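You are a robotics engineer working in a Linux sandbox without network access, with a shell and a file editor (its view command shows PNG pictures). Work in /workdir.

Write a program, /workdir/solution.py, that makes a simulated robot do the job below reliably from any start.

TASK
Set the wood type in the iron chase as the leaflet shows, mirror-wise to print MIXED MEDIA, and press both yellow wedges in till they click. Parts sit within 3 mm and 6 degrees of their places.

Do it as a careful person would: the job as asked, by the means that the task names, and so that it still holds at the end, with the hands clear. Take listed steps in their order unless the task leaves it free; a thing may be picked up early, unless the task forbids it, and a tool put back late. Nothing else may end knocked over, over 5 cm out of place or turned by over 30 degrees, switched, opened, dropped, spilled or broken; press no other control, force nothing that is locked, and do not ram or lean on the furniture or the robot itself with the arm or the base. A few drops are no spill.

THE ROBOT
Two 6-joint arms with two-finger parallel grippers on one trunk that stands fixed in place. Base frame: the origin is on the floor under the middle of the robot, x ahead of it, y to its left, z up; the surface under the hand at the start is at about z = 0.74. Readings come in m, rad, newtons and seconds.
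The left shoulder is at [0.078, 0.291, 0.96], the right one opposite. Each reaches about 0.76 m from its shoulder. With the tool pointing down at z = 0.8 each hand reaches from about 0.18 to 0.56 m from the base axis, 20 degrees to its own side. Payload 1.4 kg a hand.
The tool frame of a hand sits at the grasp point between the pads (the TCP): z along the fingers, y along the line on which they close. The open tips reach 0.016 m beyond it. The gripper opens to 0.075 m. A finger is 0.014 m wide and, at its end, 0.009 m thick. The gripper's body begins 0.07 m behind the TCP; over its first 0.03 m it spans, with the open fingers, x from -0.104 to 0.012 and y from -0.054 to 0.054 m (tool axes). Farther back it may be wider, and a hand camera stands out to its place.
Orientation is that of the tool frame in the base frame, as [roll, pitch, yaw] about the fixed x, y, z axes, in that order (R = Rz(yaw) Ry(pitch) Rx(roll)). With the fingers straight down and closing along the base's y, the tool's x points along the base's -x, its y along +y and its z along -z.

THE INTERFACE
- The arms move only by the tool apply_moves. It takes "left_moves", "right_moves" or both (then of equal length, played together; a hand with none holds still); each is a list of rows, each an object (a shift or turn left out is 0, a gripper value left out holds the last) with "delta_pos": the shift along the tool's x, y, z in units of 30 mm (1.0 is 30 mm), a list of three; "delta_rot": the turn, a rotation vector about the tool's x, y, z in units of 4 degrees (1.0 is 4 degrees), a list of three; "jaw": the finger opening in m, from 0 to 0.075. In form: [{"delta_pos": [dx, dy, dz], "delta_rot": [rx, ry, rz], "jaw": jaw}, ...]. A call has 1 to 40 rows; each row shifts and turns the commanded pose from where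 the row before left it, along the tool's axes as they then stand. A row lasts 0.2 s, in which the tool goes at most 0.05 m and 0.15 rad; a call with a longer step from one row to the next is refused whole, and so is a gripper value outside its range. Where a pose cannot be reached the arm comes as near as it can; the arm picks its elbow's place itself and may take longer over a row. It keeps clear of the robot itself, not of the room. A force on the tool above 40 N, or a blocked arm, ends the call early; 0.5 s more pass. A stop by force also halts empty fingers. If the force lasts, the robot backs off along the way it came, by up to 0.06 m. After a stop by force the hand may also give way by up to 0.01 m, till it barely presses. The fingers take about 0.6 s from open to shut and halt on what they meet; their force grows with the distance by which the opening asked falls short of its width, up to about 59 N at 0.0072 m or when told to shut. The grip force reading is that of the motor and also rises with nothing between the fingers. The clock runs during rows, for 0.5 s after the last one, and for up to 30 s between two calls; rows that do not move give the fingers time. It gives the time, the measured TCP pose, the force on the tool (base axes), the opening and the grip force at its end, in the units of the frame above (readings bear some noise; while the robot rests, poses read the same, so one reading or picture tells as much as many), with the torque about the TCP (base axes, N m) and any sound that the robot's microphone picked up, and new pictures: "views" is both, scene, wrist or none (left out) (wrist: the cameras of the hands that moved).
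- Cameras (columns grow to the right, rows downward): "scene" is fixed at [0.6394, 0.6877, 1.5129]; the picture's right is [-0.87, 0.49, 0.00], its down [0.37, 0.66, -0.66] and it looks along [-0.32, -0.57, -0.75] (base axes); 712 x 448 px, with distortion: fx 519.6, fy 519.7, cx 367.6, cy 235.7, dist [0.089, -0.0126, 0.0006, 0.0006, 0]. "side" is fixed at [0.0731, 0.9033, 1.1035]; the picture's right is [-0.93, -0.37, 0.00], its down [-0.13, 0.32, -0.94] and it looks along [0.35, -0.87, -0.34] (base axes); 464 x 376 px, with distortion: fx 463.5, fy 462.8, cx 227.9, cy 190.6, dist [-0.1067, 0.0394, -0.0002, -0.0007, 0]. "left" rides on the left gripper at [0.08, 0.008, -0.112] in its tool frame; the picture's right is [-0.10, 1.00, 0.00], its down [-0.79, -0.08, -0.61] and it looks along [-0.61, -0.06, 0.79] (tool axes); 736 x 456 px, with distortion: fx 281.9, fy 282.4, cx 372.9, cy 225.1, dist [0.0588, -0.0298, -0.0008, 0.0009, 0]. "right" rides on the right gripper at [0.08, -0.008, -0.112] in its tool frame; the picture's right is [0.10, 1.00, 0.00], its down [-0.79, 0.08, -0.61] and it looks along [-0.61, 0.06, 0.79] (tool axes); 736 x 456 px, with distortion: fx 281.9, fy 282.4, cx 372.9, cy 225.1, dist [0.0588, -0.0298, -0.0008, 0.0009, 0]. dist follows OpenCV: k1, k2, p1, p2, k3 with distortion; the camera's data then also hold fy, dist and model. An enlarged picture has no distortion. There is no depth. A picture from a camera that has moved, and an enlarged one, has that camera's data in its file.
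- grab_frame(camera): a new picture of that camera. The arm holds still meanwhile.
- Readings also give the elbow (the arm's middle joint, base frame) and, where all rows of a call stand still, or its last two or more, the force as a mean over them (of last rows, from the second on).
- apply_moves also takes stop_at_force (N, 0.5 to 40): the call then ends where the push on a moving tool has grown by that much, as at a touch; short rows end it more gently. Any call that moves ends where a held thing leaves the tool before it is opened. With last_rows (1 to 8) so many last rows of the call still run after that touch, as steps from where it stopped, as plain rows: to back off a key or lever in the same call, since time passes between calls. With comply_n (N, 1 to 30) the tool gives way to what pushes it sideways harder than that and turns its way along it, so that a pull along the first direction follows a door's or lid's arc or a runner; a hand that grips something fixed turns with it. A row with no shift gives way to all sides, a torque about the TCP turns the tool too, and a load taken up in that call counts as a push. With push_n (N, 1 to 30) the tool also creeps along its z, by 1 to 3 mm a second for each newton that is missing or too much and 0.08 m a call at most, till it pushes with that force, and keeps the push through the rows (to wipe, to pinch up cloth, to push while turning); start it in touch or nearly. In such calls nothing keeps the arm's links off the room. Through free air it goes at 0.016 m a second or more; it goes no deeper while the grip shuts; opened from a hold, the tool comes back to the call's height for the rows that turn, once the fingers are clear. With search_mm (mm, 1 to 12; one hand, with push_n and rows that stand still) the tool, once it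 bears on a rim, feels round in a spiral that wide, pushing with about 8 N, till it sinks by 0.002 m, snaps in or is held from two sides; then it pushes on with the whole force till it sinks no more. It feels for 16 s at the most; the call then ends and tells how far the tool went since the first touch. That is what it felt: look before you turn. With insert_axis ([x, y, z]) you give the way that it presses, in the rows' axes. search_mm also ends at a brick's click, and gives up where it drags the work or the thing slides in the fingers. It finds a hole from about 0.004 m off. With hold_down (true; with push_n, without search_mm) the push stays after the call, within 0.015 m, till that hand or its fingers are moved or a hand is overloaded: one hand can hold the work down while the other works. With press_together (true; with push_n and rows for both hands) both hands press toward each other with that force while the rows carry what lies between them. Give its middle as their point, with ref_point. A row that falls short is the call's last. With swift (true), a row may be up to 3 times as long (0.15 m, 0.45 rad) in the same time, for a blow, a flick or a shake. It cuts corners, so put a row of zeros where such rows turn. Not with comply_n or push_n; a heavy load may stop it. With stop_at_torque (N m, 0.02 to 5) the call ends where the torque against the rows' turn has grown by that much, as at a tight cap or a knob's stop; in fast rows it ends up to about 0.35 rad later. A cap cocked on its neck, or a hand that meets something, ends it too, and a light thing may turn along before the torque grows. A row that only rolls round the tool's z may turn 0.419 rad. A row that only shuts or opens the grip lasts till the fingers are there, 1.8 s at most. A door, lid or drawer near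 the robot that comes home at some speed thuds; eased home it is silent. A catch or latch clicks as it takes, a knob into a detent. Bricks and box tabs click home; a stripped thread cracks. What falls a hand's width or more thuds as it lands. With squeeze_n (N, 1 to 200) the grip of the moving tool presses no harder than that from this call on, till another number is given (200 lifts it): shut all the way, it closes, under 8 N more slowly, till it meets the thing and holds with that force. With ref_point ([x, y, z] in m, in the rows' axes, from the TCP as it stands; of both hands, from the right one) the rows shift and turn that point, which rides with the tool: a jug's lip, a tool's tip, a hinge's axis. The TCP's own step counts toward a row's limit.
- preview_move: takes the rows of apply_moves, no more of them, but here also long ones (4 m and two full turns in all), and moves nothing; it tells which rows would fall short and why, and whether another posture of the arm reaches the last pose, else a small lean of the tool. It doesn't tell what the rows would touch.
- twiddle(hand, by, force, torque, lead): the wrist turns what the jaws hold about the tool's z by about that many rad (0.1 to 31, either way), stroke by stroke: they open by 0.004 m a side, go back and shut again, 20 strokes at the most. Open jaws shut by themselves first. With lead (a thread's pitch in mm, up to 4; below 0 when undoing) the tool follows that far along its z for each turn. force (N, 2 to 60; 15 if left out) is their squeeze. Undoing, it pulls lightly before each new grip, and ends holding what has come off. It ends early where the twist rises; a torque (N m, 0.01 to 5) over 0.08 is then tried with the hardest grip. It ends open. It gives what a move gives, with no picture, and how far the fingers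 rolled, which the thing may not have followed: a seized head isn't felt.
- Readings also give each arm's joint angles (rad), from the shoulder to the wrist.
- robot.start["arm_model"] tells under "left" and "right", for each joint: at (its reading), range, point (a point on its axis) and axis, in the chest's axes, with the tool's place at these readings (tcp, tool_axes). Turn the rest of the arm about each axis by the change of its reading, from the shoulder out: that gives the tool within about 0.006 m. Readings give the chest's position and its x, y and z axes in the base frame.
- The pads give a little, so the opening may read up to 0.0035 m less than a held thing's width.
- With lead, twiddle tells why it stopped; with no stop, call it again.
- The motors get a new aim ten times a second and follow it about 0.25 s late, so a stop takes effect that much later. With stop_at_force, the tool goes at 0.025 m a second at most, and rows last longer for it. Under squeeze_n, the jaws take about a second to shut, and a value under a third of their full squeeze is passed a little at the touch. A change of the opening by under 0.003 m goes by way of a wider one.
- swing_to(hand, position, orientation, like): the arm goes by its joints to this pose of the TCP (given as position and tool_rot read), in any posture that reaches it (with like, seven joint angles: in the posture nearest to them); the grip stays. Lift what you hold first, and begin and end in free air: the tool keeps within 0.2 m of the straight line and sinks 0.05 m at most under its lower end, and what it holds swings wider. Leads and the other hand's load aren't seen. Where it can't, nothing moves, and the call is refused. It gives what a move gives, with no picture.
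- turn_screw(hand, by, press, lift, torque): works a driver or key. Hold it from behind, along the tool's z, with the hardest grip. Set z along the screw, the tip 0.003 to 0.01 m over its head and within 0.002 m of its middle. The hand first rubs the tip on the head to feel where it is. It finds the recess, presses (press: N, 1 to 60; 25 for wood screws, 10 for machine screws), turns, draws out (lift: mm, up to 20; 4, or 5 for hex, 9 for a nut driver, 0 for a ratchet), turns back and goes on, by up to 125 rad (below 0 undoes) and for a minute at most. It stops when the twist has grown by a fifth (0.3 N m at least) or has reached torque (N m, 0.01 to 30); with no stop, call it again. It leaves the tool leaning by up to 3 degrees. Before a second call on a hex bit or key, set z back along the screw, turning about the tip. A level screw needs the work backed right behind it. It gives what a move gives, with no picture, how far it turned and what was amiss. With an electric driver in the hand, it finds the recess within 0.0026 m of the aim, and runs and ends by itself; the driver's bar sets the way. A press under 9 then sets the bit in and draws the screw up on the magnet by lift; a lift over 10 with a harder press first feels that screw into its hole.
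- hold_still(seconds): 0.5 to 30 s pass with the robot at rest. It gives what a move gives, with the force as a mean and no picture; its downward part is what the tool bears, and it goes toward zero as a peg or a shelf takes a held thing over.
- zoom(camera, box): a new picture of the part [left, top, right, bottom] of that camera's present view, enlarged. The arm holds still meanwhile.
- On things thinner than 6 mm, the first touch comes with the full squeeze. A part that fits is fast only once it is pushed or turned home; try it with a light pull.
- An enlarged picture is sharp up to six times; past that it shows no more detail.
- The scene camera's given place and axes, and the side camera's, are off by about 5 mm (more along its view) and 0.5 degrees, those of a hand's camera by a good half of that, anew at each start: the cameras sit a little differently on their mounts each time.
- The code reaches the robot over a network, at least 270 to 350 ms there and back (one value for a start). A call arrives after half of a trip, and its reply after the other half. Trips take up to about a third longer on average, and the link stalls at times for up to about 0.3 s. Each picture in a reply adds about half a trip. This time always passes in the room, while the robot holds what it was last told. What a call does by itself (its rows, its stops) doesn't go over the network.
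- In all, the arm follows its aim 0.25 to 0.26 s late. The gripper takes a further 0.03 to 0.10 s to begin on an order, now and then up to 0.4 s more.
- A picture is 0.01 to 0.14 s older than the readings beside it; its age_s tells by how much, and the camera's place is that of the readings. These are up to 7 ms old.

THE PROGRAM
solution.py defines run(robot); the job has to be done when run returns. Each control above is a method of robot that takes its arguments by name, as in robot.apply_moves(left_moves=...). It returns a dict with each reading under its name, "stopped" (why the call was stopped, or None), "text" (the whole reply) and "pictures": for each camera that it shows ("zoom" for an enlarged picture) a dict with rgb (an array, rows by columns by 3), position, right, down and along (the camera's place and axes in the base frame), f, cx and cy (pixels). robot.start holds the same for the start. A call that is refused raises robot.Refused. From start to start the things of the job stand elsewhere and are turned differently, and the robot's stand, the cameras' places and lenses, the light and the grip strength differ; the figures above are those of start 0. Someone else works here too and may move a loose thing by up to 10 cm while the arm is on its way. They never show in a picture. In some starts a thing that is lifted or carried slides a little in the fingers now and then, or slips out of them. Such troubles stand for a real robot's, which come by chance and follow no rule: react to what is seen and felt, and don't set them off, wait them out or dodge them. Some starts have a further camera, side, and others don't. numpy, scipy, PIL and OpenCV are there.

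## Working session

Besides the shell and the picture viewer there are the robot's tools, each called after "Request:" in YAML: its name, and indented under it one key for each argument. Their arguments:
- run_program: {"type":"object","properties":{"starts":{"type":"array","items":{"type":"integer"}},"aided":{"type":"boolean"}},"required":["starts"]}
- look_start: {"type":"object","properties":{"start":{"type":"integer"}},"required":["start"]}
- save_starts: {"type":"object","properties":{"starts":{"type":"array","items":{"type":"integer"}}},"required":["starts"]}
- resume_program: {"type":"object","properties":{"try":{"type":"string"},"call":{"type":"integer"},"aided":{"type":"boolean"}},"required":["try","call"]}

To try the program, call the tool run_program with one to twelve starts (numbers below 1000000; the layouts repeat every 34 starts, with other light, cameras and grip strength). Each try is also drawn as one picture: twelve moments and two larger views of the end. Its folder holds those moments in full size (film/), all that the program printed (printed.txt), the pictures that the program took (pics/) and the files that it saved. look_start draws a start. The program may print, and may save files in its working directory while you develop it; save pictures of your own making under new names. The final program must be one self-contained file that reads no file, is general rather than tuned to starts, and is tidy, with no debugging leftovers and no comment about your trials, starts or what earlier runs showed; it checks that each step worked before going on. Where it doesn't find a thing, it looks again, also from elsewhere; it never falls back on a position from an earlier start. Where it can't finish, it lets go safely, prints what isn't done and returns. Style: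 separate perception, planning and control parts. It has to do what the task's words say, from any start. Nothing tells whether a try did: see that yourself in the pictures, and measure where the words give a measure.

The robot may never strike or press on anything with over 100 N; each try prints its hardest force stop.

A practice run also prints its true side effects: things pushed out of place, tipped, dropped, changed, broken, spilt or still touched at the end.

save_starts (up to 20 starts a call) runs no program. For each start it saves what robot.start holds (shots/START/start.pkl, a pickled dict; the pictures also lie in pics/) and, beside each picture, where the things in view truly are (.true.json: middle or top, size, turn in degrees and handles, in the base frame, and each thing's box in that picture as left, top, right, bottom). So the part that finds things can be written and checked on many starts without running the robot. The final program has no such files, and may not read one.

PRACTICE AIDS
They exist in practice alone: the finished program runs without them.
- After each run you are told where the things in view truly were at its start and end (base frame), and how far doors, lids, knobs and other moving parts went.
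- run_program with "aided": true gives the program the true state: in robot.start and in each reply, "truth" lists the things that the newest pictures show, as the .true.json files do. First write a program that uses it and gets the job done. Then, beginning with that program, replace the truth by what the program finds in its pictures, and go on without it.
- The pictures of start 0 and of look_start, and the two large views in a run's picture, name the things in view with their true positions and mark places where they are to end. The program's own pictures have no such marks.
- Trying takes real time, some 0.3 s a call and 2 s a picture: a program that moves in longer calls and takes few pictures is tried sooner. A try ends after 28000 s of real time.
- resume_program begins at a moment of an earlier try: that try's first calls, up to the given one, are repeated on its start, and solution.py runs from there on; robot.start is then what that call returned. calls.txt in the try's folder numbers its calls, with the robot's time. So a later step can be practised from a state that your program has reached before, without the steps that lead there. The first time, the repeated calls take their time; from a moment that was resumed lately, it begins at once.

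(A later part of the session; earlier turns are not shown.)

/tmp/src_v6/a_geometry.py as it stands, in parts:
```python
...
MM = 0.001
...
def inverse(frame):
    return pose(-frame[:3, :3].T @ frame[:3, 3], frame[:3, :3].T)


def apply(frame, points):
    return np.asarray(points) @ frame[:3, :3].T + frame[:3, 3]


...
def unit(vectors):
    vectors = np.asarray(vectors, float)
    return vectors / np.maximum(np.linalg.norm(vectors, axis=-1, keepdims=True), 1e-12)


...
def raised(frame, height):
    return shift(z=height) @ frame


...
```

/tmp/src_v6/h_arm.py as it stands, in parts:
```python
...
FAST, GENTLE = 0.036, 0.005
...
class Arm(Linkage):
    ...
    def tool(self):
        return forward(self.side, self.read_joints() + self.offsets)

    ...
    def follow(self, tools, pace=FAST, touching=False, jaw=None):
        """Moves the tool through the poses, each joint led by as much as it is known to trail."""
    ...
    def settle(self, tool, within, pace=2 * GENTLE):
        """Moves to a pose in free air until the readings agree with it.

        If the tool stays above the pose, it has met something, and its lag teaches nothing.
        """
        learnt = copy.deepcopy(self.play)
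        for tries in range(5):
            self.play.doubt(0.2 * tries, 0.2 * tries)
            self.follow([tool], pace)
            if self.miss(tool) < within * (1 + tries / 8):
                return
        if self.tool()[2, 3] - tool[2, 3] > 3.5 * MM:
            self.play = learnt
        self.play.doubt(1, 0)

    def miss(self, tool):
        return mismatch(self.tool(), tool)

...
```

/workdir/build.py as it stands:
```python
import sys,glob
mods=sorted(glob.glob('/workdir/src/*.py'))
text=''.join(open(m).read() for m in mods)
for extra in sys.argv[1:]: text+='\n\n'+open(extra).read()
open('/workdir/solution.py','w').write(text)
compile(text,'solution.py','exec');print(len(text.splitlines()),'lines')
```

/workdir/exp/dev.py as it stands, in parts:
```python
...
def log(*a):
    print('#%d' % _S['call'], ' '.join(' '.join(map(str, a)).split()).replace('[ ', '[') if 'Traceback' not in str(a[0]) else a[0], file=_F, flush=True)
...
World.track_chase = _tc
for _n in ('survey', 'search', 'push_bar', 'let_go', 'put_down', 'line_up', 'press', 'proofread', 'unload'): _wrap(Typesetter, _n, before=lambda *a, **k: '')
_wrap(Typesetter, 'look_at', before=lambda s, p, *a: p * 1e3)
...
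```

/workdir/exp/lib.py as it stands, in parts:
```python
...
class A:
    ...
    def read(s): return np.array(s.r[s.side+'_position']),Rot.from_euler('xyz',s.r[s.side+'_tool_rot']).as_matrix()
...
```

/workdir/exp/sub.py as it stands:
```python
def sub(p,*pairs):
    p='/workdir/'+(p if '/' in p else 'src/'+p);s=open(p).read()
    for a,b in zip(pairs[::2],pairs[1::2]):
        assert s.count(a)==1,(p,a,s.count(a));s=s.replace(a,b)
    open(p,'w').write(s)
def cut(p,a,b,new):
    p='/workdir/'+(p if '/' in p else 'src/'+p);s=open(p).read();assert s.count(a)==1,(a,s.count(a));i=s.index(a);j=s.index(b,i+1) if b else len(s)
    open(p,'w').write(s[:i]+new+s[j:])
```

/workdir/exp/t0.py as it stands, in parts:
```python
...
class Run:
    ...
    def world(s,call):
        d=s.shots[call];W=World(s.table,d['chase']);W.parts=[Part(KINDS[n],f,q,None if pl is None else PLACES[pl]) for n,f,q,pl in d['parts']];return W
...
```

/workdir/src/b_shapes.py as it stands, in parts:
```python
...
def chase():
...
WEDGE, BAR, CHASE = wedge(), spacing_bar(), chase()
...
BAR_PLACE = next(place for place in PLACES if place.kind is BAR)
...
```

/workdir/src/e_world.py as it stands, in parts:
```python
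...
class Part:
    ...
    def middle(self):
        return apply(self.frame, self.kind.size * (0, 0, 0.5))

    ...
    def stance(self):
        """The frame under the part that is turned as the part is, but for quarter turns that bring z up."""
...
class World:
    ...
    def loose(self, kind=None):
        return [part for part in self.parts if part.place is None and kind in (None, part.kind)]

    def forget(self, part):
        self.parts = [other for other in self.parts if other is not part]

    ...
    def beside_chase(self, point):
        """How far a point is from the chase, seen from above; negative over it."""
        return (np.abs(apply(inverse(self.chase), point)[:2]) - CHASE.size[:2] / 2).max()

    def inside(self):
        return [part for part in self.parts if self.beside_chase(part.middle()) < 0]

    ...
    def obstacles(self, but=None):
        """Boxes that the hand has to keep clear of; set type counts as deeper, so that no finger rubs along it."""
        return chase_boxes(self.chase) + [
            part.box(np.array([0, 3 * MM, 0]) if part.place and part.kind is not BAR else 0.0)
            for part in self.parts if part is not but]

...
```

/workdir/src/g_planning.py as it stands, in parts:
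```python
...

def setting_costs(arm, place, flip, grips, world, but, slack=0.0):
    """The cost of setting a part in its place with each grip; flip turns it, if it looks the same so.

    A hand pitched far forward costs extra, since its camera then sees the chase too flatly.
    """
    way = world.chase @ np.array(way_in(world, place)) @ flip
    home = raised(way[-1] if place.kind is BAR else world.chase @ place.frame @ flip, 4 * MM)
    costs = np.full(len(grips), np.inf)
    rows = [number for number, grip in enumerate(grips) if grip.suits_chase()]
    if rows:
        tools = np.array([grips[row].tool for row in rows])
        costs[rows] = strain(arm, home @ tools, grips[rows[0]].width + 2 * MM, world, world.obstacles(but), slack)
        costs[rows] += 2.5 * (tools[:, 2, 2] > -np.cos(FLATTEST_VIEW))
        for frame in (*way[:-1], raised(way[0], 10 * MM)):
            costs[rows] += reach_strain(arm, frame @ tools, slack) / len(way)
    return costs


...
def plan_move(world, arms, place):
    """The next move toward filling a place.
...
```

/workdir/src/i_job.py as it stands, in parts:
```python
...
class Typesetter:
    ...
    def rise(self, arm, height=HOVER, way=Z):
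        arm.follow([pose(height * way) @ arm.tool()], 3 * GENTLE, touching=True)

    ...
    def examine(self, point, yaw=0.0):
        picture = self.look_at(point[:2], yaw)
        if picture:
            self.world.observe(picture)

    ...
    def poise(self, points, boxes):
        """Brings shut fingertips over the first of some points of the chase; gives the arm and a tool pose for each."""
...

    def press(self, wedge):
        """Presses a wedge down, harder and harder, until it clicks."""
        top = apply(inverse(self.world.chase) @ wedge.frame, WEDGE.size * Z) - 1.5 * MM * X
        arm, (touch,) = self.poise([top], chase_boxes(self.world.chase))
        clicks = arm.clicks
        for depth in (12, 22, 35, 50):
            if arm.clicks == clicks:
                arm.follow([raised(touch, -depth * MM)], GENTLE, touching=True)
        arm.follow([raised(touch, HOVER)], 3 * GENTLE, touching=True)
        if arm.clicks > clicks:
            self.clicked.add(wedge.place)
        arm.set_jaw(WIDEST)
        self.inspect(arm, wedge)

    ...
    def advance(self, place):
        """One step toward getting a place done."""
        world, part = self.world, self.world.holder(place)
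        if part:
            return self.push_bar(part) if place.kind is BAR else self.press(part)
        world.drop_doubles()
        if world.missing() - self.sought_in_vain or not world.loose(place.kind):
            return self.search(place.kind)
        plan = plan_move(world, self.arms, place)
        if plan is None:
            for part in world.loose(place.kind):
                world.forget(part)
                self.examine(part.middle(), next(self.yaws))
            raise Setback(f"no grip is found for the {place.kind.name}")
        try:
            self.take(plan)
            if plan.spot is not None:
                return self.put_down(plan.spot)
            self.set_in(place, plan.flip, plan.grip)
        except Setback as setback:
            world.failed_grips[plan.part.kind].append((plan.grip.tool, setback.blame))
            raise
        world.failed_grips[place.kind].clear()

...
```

```bash
cd /workdir; n=$(grep -n '==== 6' runs/028_start41/log.txt | head -1 | cut -d: -f1); sed -n "$n,\$p" runs/028_start41/log.txt | grep -v 'SET \|fit_chase\|track_chase\|route\|measure -> [lyr]' | cut -c1-190 | head -110
```

```text
#78 advance ==== 6 spacing bar cpu 80
#78 plan_move -> spacing bar left cost 3.9 pitch +10 tool(x[-1. 0. -0.2] y[0. 1. 0.]) open 27 (541.4 200.2 743.1 | -0.2 0.3 y-2.5) to (550.0 210.0 746.0 | 0.0 -0.0 y0.0)
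#78 take spacing bar
#79 . move l 7 gap 26.9 F [4.7, -1.7, 0.1]
#80 measure -> blue star score 0.88 share 0.94 change [-1.6 1. -0.5 0.6 -0.5 0.2]
#80 measure -> spacing bar score 0.99 share 1.00 change [-3.7 -2.1 1. 0. -0.4 -0. ]
#81 . move l 5 gap 26.9 F [0.8, 0.2, 1.5]
#81 settle -> [-0.8 -0.3 0.8 0.1 0.2 -0.2]
#82 measure -> spacing bar score 0.98 share 1.00 change [0.3 -2.1 -0.3 0.3 0.1 -0.2]
#83 . move l 5 gap 26.8 F [-5.5, 2.2, 9.4]
#84 . move l 5 gap 26.7 F [-3.0, 2.0, 12.0]
#85 . move l 5 gap 26.7 F [-3.3, 2.0, 13.9]
#86 . move l 5 gap 26.7 F [-5.7, 4.4, 17.3]
#87 . move l 5 gap 26.5 F [-5.7, 4.7, 21.1]
#87 settle -> [-1. 1.6 15.2 0. 0.2 0. ]
#88 . move l 3 gap 26.9 F [0.5, 1.6, 1.7]
#89 . move l 4 gap 26.9 F [1.6, -0.5, -2.3]
#89 look_at [537.7 196.1]
#90 . move l 6 gap 74.6 F [-6.1, 1.0, -0.9]
#91 measure -> blue star score 0.90 share 1.00 change [0.9 0.4 -0.2 0.2 0. 0.1]
#91 measure -> spacing bar score 1.00 share 0.89 change [-0.3 2.8 1. -0.2 0.3 0.3]
#91 !! Setback the fingers do not get around the spacing bar
#91 advance ==== 6 spacing bar cpu 84
#91 plan_move -> None
#91 forget -> spacing bar inchase(-0.5 84.3 0.1 | 0.6 0.2 y-1.0) TRUE(-1.9 84.0 -0.5 | tilt 180 y179)
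#91 look_at [537.6 199. ]
#92 . move l 2 gap 74.6 F [3.0, -1.5, 0.7]
#93 measure -> blue star score 0.88 share 1.00 change [0.3 -0.2 0.1 -0. -0.1 -0.1]
#93 admit -> spacing bar score 0.99 share 0.89 (535.7 199.2 746.1 | -0.5 -0.4 y-2.6) ADDED
#93 !! Setback no grip is found for the spacing bar
#93 advance ==== 6 spacing bar cpu 87
#93 plan_move -> None
#93 forget -> spacing bar inchase(-2.5 84.2 0.9 | 0.2 -0.4 y-1.1) TRUE(-1.9 84.0 -0.5 | tilt 180 y179)
#93 look_at [535.6 199.2]
#94 . move l 11 gap 74.6 F [-8.7, 3.6, -1.2]
#95 measure -> blue star score 0.92 share 0.85 change [1. 4.4 0.6 -0.6 0.3 -0. ]
#95 admit -> spacing bar score 0.89 share 0.99 (531.8 201.5 743.6 | 0.2 -1.2 y-3.5) ADDED
#95 !! Setback no grip is found for the spacing bar
#95 advance ==== 6 spacing bar cpu 90
#95 plan_move -> spacing bar left cost 4.6 pitch +30 tool(x[-0.9 0. -0.5] y[0. 1. 0.]) open 27 (531.8 201.5 743.6 | 0.2 -1.2 y-3.5) to (550.0 280.0 746.0 | 0.0 -0.0 y-40.0)
#95 take spacing bar
#96 . move l 17 gap 27.1 F [4.3, -0.7, -1.6]
#97 measure -> blue star score 0.86 share 0.98 change [-5.5 -7.2 1.7 0.1 -0.7 -0.4]
#97 measure -> spacing bar score 0.97 share 1.00 change [12.3 -6.8 0.1 -0.8 0.6 0.5]
#97 !! Surprise the spacing bar lies otherwise than thought
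#97 advance ==== 6 spacing bar cpu 93
#97 plan_move -> None
#97 forget -> spacing bar inchase(1.7 84.2 -1.9 | -0.3 -0.7 y-1.0) TRUE(-1.9 84.0 -0.5 | tilt 180 y179)
#97 look_at [543.6 194. ]
#98 . move l 17 gap 74.8 F [-6.8, -0.1, -1.5]
#99 measure -> blue star score 0.84 share 1.00 change [-1. 5.2 -6. -0.8 -1.9 0.8]
#99 admit -> spacing bar score 0.97 share 0.98 (533.2 193.5 744.0 | -0.5 -1.3 y-1.9) ADDED
#99 !! Setback no grip is found for the spacing bar
#99 advance ==== 6 spacing bar cpu 97
#99 plan_move -> None
#99 forget -> spacing bar inchase(-2.2 84.0 -0.8 | -0.1 -1.1 y-0.5) TRUE(-1.9 84.0 -0.5 | tilt 180 y179)
#99 look_at [533. 193.6]
#100 . move l 11 gap 74.8 F [6.6, -0.2, 0.1]
#101 measure -> blue star score 0.89 share 1.00 change [3. -2. 3.3 1.3 2.1 -0.5]
#101 admit -> spacing bar score 0.98 share 1.00 (535.8 196.2 745.7 | -0.6 -0.1 y-2.8) ADDED
#101 !! Setback no grip is found for the spacing bar
#101 advance ==== 6 spacing bar cpu 101
#101 plan_move -> None
#101 forget -> spacing bar inchase(-1.6 84.3 0.5 | 0.1 -0.1 y-1.1) TRUE(-1.9 84.0 -0.5 | tilt 180 y179)
#101 look_at [535.8 196.3]
#102 . move l 11 gap 74.8 F [-6.1, 2.4, -0.4]
#103 measure -> blue star score 0.92 share 0.83 change [3.9 3.9 0.5 -0.4 0.4 0.2]
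#103 admit -> spacing bar score 0.88 share 0.98 (531.9 202.1 742.9 | 0.3 -1.2 y-3.4) ADDED
#103 !! Setback no grip is found for the spacing bar
#103 advance ==== 6 spacing bar cpu 105
#103 plan_move -> spacing bar left cost 4.8 pitch +30 tool(x[-0.9 0. -0.5] y[0. 1. 0.]) open 27 (531.9 202.1 742.9 | 0.3 -1.2 y-3.4) to (550.0 280.0 746.0 | 0.0 -0.0 y-40.0)
#103 take spacing bar
#104 . move l 17 gap 27.2 F [4.2, -1.1, -1.9]
#105 measure -> blue star score 0.87 share 0.98 change [-5.6 -7.1 1.8 0.1 -0.6 -0.5]
#105 measure -> spacing bar score 0.97 share 1.00 change [12. -7.1 0.8 -0.8 0.6 0.5]
#106 . move l 5 gap 27.2 F [-3.2, 2.6, 4.1]
#106 settle -> [-2.8 1.5 1.3 0.2 0. -0.4]
#107 measure -> spacing bar score 0.97 share 1.00 change [-1.9 0.2 1.3 0.3 0.5 -0. ]
#108 . move l 5 gap 27.1 F [-9.1, 3.8, 12.9]
#109 . move l 5 gap 27.0 F [-10.1, 4.1, 17.5]
#110 . move l 4 gap 27.0 F [-8.9, 3.5, 22.0]
#111 . move l 4 gap 26.9 F [-12.0, 4.9, 25.8]
#112 . move l 4 gap 26.8 F [-17.4, 6.4, 30.9]
#112 settle -> [-2.4 1.4 10.5 0.4 0.7 -0.3]
#113 . move l 3 gap 27.2 F [-0.9, 0.1, 5.4]
#114 . move l 4 gap 27.3 F [-2.6, 1.6, -1.4]
#114 look_at [541.5 194.6]
#115 . move l 13 gap 74.8 F [-6.4, 1.0, 0.0]
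#116 measure -> blue star score 0.91 share 1.00 change [3.1 3.1 -2.2 0.4 0.6 0.5]
#116 measure -> spacing bar score 0.99 share 0.89 change [-4.4 3.3 0.2 0. 0.5 0.5]
#116 !! Setback the fingers do not get around the spacing bar
#116 advance ==== 6 spacing bar cpu 108
#116 plan_move -> None
#116 forget -> spacing bar inchase(-1.3 84.6 0.4 | 0.6 0.3 y-1.0) TRUE(-2.9 83.9 -0.5 | tilt 180 y179)
#116 look_at [537.3 198.1]
#117 . move l 11 gap 74.8 F [-7.8, 1.1, -0.9]
#118 measure -> blue star score 0.87 share 1.00 change [-3.9 2.2 -2.5 -0.3 -2. -0. ]
#118 admit -> spacing bar score 0.98 share 0.96 (533.6 193.7 743.8 | -0.5 -1.3 y-1.9) ADDED
#118 !! Setback no grip is found for the spacing bar
#118 advance ==== 6 spacing bar cpu 113
#118 plan_move -> None
#118 forget -> spacing bar inchase(-2.8 84.3 -0.6 | -0.1 -1.2 y-0.4) TRUE(-2.9 83.9 -0.5 | tilt 180 y179)
#118 look_at [533.4 193.8]
#119 . move l 11 gap 74.8 F [4.9, -0.9, 0.6]
#120 measure -> blue star score 0.90 share 1.00 change [2.7 -2. 2.4 0.2 1.8 -0.2]
#120 admit -> spacing bar score 0.98 share 1.00 (535.9 196.4 745.8 | -0.5 -0.1 y-2.8) ADDED
#120 !! Setback no grip is found for the spacing bar
#120 advance ==== 6 spacing bar cpu 118
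#120 plan_move -> None
#120 forget -> spacing bar inchase(-2.1 84.4 0.4 | 0.2 -0.1 y-1.0) TRUE(-2.9 83.9 -0.5 | tilt 180 y179)
```

```bash
cd /workdir; grep -n 'spacing bar\|====\|!!\|put_down\|let_go' runs/028_start41/log.txt | grep -v 'SET ' | cut -c1-200 | head -24; grep -n 'not get\|not go\|sit right\|not where' runs/029_start42/log.txt
```

```text
25:#35 admit -> spacing bar score 0.82 share 0.87 (529.1 198.7 754.5 | 88.9 -0.8 y-3.1) ADDED
59:#38 measure -> spacing bar score 0.83 share 0.63 change [-4. 11.4 1.2 -2.4 0.2 -0.5]
75:#40 measure -> spacing bar score 0.32 share 0.76 change [3.2 -0.2 0.7 0.1 1.7 -0.4]
76:#40 forget -> spacing bar inchase(-12.3 87.3 21.9 | 87.3 -0.7 y-1.2) TRUE(-2.0 85.0 -0.5 | tilt 180 y179)
80:#40 admit -> spacing bar score 0.95 share 0.82 (536.3 195.4 742.2 | -0.3 -0.6 y-3.1) ADDED
85:#40 advance ==== 1 letter I cpu 22
134:#54 measure -> spacing bar score 0.85 share 0.72 change [0.5 -0.2 -2.3 0.4 0.3 0.3]
146:#56 measure -> spacing bar score 0.97 share 0.66 change [4.6 5.3 2.6 -0.4 0.2 0.1]
151:#58 measure -> spacing bar score 0.99 share 0.59 change [-1.7 -1.7 2.5 -0.7 -0.3 -0.1]
169:#62 advance ==== 1 letter I cpu 65
226:#76 measure -> spacing bar score 0.83 share 0.67 change [-3.2 -3.3 -4.5 1.1 -0.1 -0. ]
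244:#78 measure -> spacing bar score 0.98 share 0.66 change [1.4 1.7 -1.9 0.9 0.6 0.3]
247:#78 advance ==== 6 spacing bar cpu 80
248:#78 plan_move -> spacing bar left cost 3.9 pitch +10 tool(x[-1. 0. -0.2] y[0. 1. 0.]) open 27 (541.4 200.2 743.1 | -0.2 0.3 y-2.5) to (550.0 210.0 746.0 | 0.0 -0.0 y0.0)
249:#78 take spacing bar
254:#80 measure -> spacing bar score 0.99 share 1.00 change [-3.7 -2.1 1. 0. -0.4 -0. ]
257:#82 measure -> spacing bar score 0.98 share 1.00 change [0.3 -2.1 -0.3 0.3 0.1 -0.2]
278:#91 measure -> spacing bar score 1.00 share 0.89 change [-0.3 2.8 1. -0.2 0.3 0.3]
280:#91 !! Setback the fingers do not get around the spacing bar
281:#91 advance ==== 6 spacing bar cpu 84
283:#91 forget -> spacing bar inchase(-0.5 84.3 0.1 | 0.6 0.2 y-1.0) TRUE(-1.9 84.0 -0.5 | tilt 180 y179)
298:#93 admit -> spacing bar score 0.99 share 0.89 (535.7 199.2 746.1 | -0.5 -0.4 y-2.6) ADDED
299:#93 !! Setback no grip is found for the spacing bar
300:#93 advance ==== 6 spacing bar cpu 87
310:#142 !! Setback the red diamond does not go in
362:#167 !! Setback the red diamond does not sit right
703:#326 !! Surprise the letter I is not where it was
```

```bash
cd /workdir; export OMP_NUM_THREADS=1 OPENBLAS_NUM_THREADS=1
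python3 - <<'E'
exec(open('/workdir/exp/sub.py').read())
sub('i_job.py','''    def press(self, wedge):''','''    def draw_clear(self, bar):
        """Presses a fingertip on the bar where it lies too near the chase to be gripped, and draws it away."""
        top = apply(inverse(self.world.chase), bar.middle()) + bar.stance()[1][2] / 2 * Z
        axis = (np.abs(top[:2]) - CHASE.size[:2] / 2).argmax()
        away = np.sign(top[axis]) * np.eye(3)[axis]
        arm, (touch, clear) = self.poise([top + 2 * MM * away, top + 30 * MM * away], self.world.obstacles(bar))
        arm.follow([raised(touch, -9 * MM), raised(clear, -9 * MM), raised(clear, 20 * MM)], GENTLE, touching=True)
        self.world.forget(bar)
        self.world.failed_grips[BAR].clear()
        self.examine(clear[:3, 3])

    def press(self, wedge):''','''        plan = plan_move(world, self.arms, place)
''','''        plan = plan_move(world, self.arms, place)
        if place is BAR_PLACE and (plan is None or world.failed_grips[BAR]):
            if 0 < world.beside_chase(world.loose(BAR)[0].middle()) < 26 * MM:
                return self.draw_clear(world.loose(BAR)[0])
''')
sub('h_arm.py','''            if self.miss(tool) < within * (1 + tries / 8):
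                return
''','''            if self.miss(tool) < within * (1 + tries / 8):
                return
            if tries and self.tool()[2, 3] - tool[2, 3] > 8 * MM:
                break
''')
sub('exp/dev.py',"'survey', 'search', 'push_bar',","'survey', 'search', 'draw_clear', 'push_bar',")
E
python3 - <<'E'
# how often does a successful settle stand >8 mm above its goal after its second try?
import glob,re
n=b=0
for f in glob.glob('/workdir/runs/02[5-9]_*/log.txt'):
    L=open(f).read().splitlines()
    for i,l in enumerate(L):
        if ' settle -> ' in l:
            k=0
            while '. move' in L[i-1-k]: k+=1
            n+=1
            if k>=4: b+=1
print(n,b)
E
python3 build.py exp/dev.py
```

```text
1371 54
2421 lines
```

Request:
resume_program:
  try: "027_start41"
  call: 240
  aided: true

```text
start 41: the program ran to its end; ended at 1467 s after 502 calls; force stops 0; side effects: none; picture: runs/030_start41/film.png
truly, at the start (base frame, m): iron chase middle [0.511, 0.105, 0.754], turned -2.0 degrees; letter m block middle [0.422, 0.483, 0.758], turned -110.0 degrees; letter i block middle [0.324, -0.005, 0.756], turned 118.0 degrees; letter x block middle [0.567, 0.396, 0.758], turned -96.0 degrees; letter e block middle [0.302, 0.059, 0.752], turned -17.0 degrees; letter d block middle [0.614, 0.264, 0.758], turned -115.0 degrees; red diamond block middle [0.59, -0.044, 0.758], turned -177.0 degrees; blue star block middle [0.48, 0.243, 0.758], turned 91.0 degrees; letter m block middle [0.336, 0.37, 0.758], turned -40.0 degrees; letter e block middle [0.514, -0.086, 0.758], turned -77.0 degrees; letter d block middle [0.312, 0.292, 0.755], turned -52.0 degrees; letter i block middle [0.356, -0.17, 0.758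], turned -106.0 degrees; letter a block middle [0.501, 0.472, 0.758], turned 54.0 degrees; spacing bar middle [0.479, 0.316, 0.752], turned -175.0 degrees; yellow wedge middle [0.644, 0.207, 0.756], turned -3.0 degrees; yellow wedge middle [0.354, -0.076, 0.756], turned 117.0 degrees
truly, at the end (base frame, m): iron chase middle [0.512, 0.105, 0.754], turned -2.0 degrees; letter m block middle [0.556, 0.074, 0.763], turned -2.0 degrees; letter i block middle [0.562, 0.133, 0.763], turned 178.0 degrees; letter x block middle [0.539, 0.134, 0.763], turned 178.0 degrees; letter e block middle [0.511, 0.135, 0.763], turned -2.0 degrees; letter d block middle [0.499, 0.076, 0.763], turned -2.0 degrees; red diamond block middle [0.454, 0.136, 0.763], turned -2.0 degrees; blue star block middle [0.59, 0.074, 0.763], turned 178.0 degrees; letter m block middle [0.589, 0.133, 0.763], turned -2.0 degrees; letter e block middle [0.526, 0.075, 0.763], turned -2.0 degrees; letter d block middle [0.485, 0.136, 0.763], turned -2.0 degrees; letter i block middle [0.477, 0.077, 0.763], turned -2.0 degrees; letter a block middle [0.451, 0.078, 0.763], turned -1.0 degrees; spacing bar middle [0.513, 0.105, 0.757], turned 178.0 degrees; yellow wedge middle [0.426, 0.078, 0.762], turned -1.0 degrees; yellow wedge middle [0.427, 0.137, 0.762], turned 178.0 degrees
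Setback: the fingers do not get around the spacing bar.
Setback: the fingers do not get around the spacing bar.
Setback: the fingers do not get around the spacing bar.
Setback: the fingers do not get around the spacing bar.
Setback: the fingers do not get around the spacing bar.
Setback: the letter E lies otherwise than thought.
Setback: the letter E is not where it was.
Setback: the letter E lies otherwise than thought.
Setback: the letter I lies otherwise than thought.
Setback: the fingers do not get around the letter I.
Setback: the letter I is not where it was.
The type is set and both wedges have clicked.
```

```bash
cd /workdir; grep -n 'spacing bar\|draw_clear' runs/030_start41/log.txt | grep -v 'SET \|measure\|take \|====' | cut -c1-175 | head -40; n=$(grep -n draw_clear runs/030_start41/log.txt | head -1 | cut -d: -f1); sed -n "$n,$((n+16))p" runs/030_start41/log.txt | cut -c1-120
```

```text
25:#35 admit -> spacing bar score 0.93 share 0.72 (534.1 192.4 739.7 | 0.5 -0.2 y-2.9) ADDED
253:#78 plan_move -> spacing bar left cost 3.9 pitch +10 tool(x[-1. 0. -0.2] y[0. 1. 0.]) open 27 (541.6 199.8 743.2 | -0.3 0.3 y-2.5) to (410.0 212.5 746.0 | 0.0 -0.0 y60.0)
285:#91 !! Setback the fingers do not get around the spacing bar
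288:#91 draw_clear
300:#98 forget -> spacing bar inchase(3.4 79.6 0.5 | 0.9 0.8 y-1.1) TRUE(-2.0 85.0 -0.5 | tilt 180 y179)
313:#100 admit -> spacing bar score 0.96 share 1.00 (539.5 197.8 743.2 | -6.1 -0.4 y-3.1) ADDED
315:#100 plan_move -> spacing bar left cost 4.3 pitch +15 tool(x[-1. 0. -0.3] y[0. 1. 0.]) open 27 (539.5 197.8 743.2 | -6.1 -0.4 y-3.1) to (410.0 212.5 746.0 | 0.0 -0.0 y60.0
344:#110 !! Setback the fingers do not get around the spacing bar
346:#110 plan_move -> spacing bar left cost 5.1 pitch +10 tool(x[-1. 0. -0.2] y[0. 1. 0.]) open 27 (538.2 201.5 745.2 | -0.1 0.4 y-2.8) to (410.0 212.5 746.0 | 0.0 -0.0 y60.0)
347:#110 draw_clear
359:#117 forget -> spacing bar inchase(4.4 82.5 0.2 | 0.9 1.0 y-1.4) TRUE(-1.0 87.0 -0.5 | tilt 180 y179)
372:#119 admit -> spacing bar score 0.95 share 1.00 (539.2 198.3 743.4 | -6.9 -0.5 y-3.1) ADDED
374:#119 plan_move -> spacing bar left cost 4.0 pitch +5 tool(x[-1. 0. -0.1] y[0. 1. 0.]) open 27 (539.2 198.3 743.4 | -6.9 -0.5 y-3.1) to (410.0 212.5 746.0 | 0.0 -0.0 y60.0)
406:#132 !! Setback the fingers do not get around the spacing bar
408:#132 plan_move -> spacing bar left cost 3.9 pitch +10 tool(x[-1. 0. -0.2] y[0. 1. 0.]) open 27 (542.2 198.4 740.6 | -4.4 -0.4 y-3.1) to (410.0 212.5 746.0 | 0.0 -0.0 y60.0
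409:#132 draw_clear
427:#144 forget -> spacing bar inchase(8.9 79.3 -4.2 | -3.6 0.2 y-1.8) TRUE(-1.0 87.0 -0.5 | tilt 180 y179)
442:#146 admit -> spacing bar score 0.97 share 0.96 (537.9 199.5 744.7 | -7.0 -0.8 y-3.1) ADDED
444:#146 plan_move -> spacing bar left cost 1.7 pitch +15 tool(x[-1. 0. -0.3] y[0. 1. 0.]) open 27 (537.9 199.5 744.7 | -7.0 -0.8 y-3.1) DIRECT
473:#156 !! Setback the fingers do not get around the spacing bar
475:#156 plan_move -> spacing bar left cost 2.4 pitch +20 tool(x[-0.9 0. -0.3] y[0. 1. 0.]) open 27 (543.0 199.8 740.6 | -4.2 -0.2 y-3.2) DIRECT
476:#156 draw_clear
487:#162 forget -> spacing bar inchase(9.7 80.6 -4.6 | -3.3 0.4 y-1.9) TRUE(-1.1 88.0 -0.5 | tilt 180 y179)
502:#164 admit -> spacing bar score 0.94 share 1.00 (539.7 200.1 743.9 | -3.0 -0.5 y-3.2) ADDED
504:#164 plan_move -> spacing bar left cost 1.7 pitch +15 tool(x[-1. 0. -0.3] y[0. 1. 0.]) open 27 (539.7 200.1 743.9 | -3.0 -0.5 y-3.2) DIRECT
536:#177 !! Setback the fingers do not get around the spacing bar
538:#177 plan_move -> spacing bar left cost 2.7 pitch +35 tool(x[-0.8 0. -0.6] y[0. 1. 0.]) open 27 (538.3 200.3 745.9 | -0.0 0.2 y-3.2) DIRECT
539:#177 draw_clear
553:#186 forget -> spacing bar inchase(4.4 81.1 0.9 | 0.9 0.9 y-1.9) TRUE(-1.1 89.0 -0.5 | tilt 180 y179)
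566:#188 admit -> spacing bar score 0.95 share 1.00 (539.9 199.9 743.4 | -6.3 -0.4 y-3.2) ADDED
568:#188 plan_move -> spacing bar left cost 1.6 pitch +15 tool(x[-1. 0. -0.3] y[0. 1. 0.]) open 27 (539.9 199.9 743.4 | -6.3 -0.4 y-3.2) DIRECT
592:#201 track_chase True [-1. -0.1 -0.3 0.3 0.2 0.2] spacing bar inchase(-3.9 -12.8 46.2 | 0.1 4.1 y-0.2) TRUE(-6.5 -13.2 47.5 | tilt 176 y180)
601:#207 track_chase True [1.3 -0.3 0.6 0.2 -0.1 -0. ] spacing bar inchase(3.7 -16.9 4.5 | -0.5 0.3 y-0.0) TRUE(1.6 -17.0 5.5 | tilt 179 y180)
613:#210 inspect -> spacing bar inchase(1.9 -16.8 4.8 | 0.5 0.0 y0.0) TRUE(1.6 -17.0 4.5 | tilt 180 y180) place [1.4 1.1]
635:#219 inspect -> spacing bar inchase(0.9 2.8 5.0 | 0.5 -0.1 y-0.0) TRUE(1.0 1.0 4.5 | tilt 180 y180) place [1.4 1.1]
#91 draw_clear
#92 . move l 16 gap 0.0 F [-1.0, -0.4, -0.1]
#93 fit_chase -> score 0.96 share 0.20
#93 track_chase True [-4.1 4.5 0.2 -0.3 -0.3 0.2]
#94 . move l 6 gap 0.0 F [4.0, -1.4, -0.3]
#94 settle -> [0.1 -0.3 0.6 0.2 0.1 0.2]
#95 fit_chase -> score 0.97 share 0.19
#95 track_chase True [-0.2 0.3 0.3 -0.1 -0.3 -0.1]
#96 . move l 2 gap 0.0 F [1.6, -0.6, -0.3]
#97 . move l 2 gap 0.0 F [2.4, -0.1, -1.4]
#97 settle -> [-0.9 -0.8 -1.3 -0. 0.1 0. ]
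#98 . move l 23 gap 0.0 F [-0.4, 0.4, -2.2]
#98 forget -> spacing bar inchase(3.4 79.6 0.5 | 0.9 0.8 y-1.1) TRUE(-2.0 85.0 -0.5 | tilt 180 y179)
#98 look_at [533.3 234.9]
#99 . move l 16 gap 74.8 F [5.8, -1.6, -0.3]
#100 fit_chase -> score 0.93 share 0.73
#100 track_chase True [3.6 -6.9 -0.7 0.5 0.3 -0.3]
```

```bash
cd /workdir; export OMP_NUM_THREADS=1 OPENBLAS_NUM_THREADS=1
python3 - <<'E'
exec(open('/workdir/exp/sub.py').read())
cut('i_job.py','    def draw_clear(self, bar):','    def press(self, wedge):','''    def shunt(self, bar):
        """Pushes the bar lengthwise where it lies too near the chase to be gripped."""
        world = self.world
        arm, (down, on) = self.poise(way_to_shunt(world, bar), world.obstacles(bar))
        arm.follow([down, on], GENTLE, touching=True)
        self.rise(arm, 0.055)
        self.last_seen = (bar.middle() + on[:3, 3] - down[:3, 3])[:2]
        world.forget(bar)
        world.failed_grips[BAR].clear()
        self.examine(self.last_seen)

''')
sub('i_job.py','''        if place is BAR_PLACE and (plan is None or world.failed_grips[BAR]):
            if 0 < world.beside_chase(world.loose(BAR)[0].middle()) < 26 * MM:
                return self.draw_clear(world.loose(BAR)[0])
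''','''        if place is BAR_PLACE and (plan is None or world.failed_grips[BAR]) and world.hugs_chase(*world.loose(BAR)):
            return self.shunt(*world.loose(BAR))
''')
sub('e_world.py','''    def inside(self):''','''    def hugs_chase(self, bar):
        """Whether the bar lies on the mat with no room for a finger between it and the chase, at either end."""
        return all(5 * MM < self.beside_chase(apply(bar.frame, end * X)) < 26 * MM for end in (-0.07, 0.07))

    def inside(self):''')
sub('g_planning.py','''def setting_costs(''','''def way_to_shunt(world, bar):
    """From where to where, in the chase's frame, fingertips push the bar for one end to stand clear of the chase."""
    into = inverse(world.chase)
    middle = apply(into, bar.middle()) * (1, 1.03, 0) + 6 * MM * Z
    along = unit((into @ bar.frame)[:3, 0] * (1, 1, 0))
    along *= np.sign(along @ (4 * middle + (into @ world.table.mat)[:3, 3] - 0.03 * into[:3, 0]))
    behind = middle - (BAR.size[0] / 2 + 15 * MM) * along
    return [behind, behind + (75 * MM - middle @ along) * along]


def setting_costs(''')
sub('exp/dev.py',"'draw_clear'","'shunt'")
E
python3 build.py exp/dev.py
```

```text
2434 lines
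```

Request:
resume_program:
  try: "027_start41"
  call: 240
  aided: true

```text
start 41: the program ran to its end; ended at 1249 s after 383 calls; force stops 0; side effects: none; picture: runs/031_start41/film.png
truly, at the start (base frame, m): iron chase middle [0.511, 0.105, 0.754], turned -2.0 degrees; letter m block middle [0.422, 0.483, 0.758], turned -110.0 degrees; letter i block middle [0.324, -0.005, 0.756], turned 118.0 degrees; letter x block middle [0.567, 0.396, 0.758], turned -96.0 degrees; letter e block middle [0.302, 0.059, 0.752], turned -17.0 degrees; letter d block middle [0.614, 0.264, 0.758], turned -115.0 degrees; red diamond block middle [0.59, -0.044, 0.758], turned -177.0 degrees; blue star block middle [0.48, 0.243, 0.758], turned 91.0 degrees; letter m block middle [0.336, 0.37, 0.758], turned -40.0 degrees; letter e block middle [0.514, -0.086, 0.758], turned -77.0 degrees; letter d block middle [0.312, 0.292, 0.755], turned -52.0 degrees; letter i block middle [0.356, -0.17, 0.758], turned -106.0 degrees; letter a block middle [0.501, 0.472, 0.758], turned 54.0 degrees; spacing bar middle [0.479, 0.316, 0.752], turned -175.0 degrees; yellow wedge middle [0.644, 0.207, 0.756], turned -3.0 degrees; yellow wedge middle [0.354, -0.076, 0.756], turned 117.0 degrees
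truly, at the end (base frame, m): iron chase middle [0.512, 0.105, 0.754], turned -2.0 degrees; letter m block middle [0.556, 0.075, 0.763], turned -2.0 degrees; letter i block middle [0.562, 0.134, 0.763], turned 178.0 degrees; letter x block middle [0.538, 0.134, 0.763], turned 178.0 degrees; letter e block middle [0.511, 0.135, 0.763], turned -2.0 degrees; letter d block middle [0.499, 0.076, 0.763], turned -2.0 degrees; red diamond block middle [0.453, 0.137, 0.763], turned -2.0 degrees; blue star block middle [0.589, 0.074, 0.763], turned 178.0 degrees; letter m block middle [0.588, 0.133, 0.763], turned -2.0 degrees; letter e block middle [0.525, 0.076, 0.763], turned -2.0 degrees; letter d block middle [0.484, 0.136, 0.763], turned -2.0 degrees; letter i block middle [0.476, 0.077, 0.763], turned -1.0 degrees; letter a block middle [0.451, 0.078, 0.763], turned -1.0 degrees; spacing bar middle [0.512, 0.106, 0.757], turned 178.0 degrees; yellow wedge middle [0.426, 0.078, 0.762], turned -1.0 degrees; yellow wedge middle [0.427, 0.137, 0.762], turned 178.0 degrees
Setback: the fingers do not get around the spacing bar.
Setback: the letter E lies otherwise than thought.
Setback: the letter E is not where it was.
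Setback: the letter E is not where it was.
Setback: the letter I lies otherwise than thought.
The type is set and both wedges have clicked.
```

```bash
cd /workdir; ls; ls runs | tail -20; wc -l src/*; cat build.py; grep -n '!!' runs/031_start41/log.txt
```

```text
build.py
exp
pics
runs
shots
solution.py
src
start0
truth.py
026_start13
026_start15
026_start37
026_start38
026_start39
026_start43
026_start48
026_start52
027_start34
027_start35
027_start36
027_start40
027_start41
027_start42
027_start44
027_start45
028_start41
029_start42
030_start41
031_start41
   113 src/a_geometry.py
   287 src/b_shapes.py
   213 src/c_edges.py
   257 src/d_search.py
   322 src/e_world.py
    92 src/f_kinematics.py
    32 src/g_calibration.py
   379 src/g_planning.py
   151 src/h_arm.py
   471 src/i_job.py
  2317 total
import sys,glob
mods=sorted(glob.glob('/workdir/src/*.py'))
text=''.join(open(m).read() for m in mods)
for extra in sys.argv[1:]: text+='\n\n'+open(extra).read()
open('/workdir/solution.py','w').write(text)
compile(text,'solution.py','exec');print(len(text.splitlines()),'lines')
275:#91 !! Setback the fingers do not get around the spacing bar
513:#199 !! Surprise the letter E lies otherwise than thought
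525:#202 !! Surprise the letter E is not where it was
562:#220 !! Surprise the letter E is not where it was
687:#277 !! Surprise the letter I lies otherwise than thought
```

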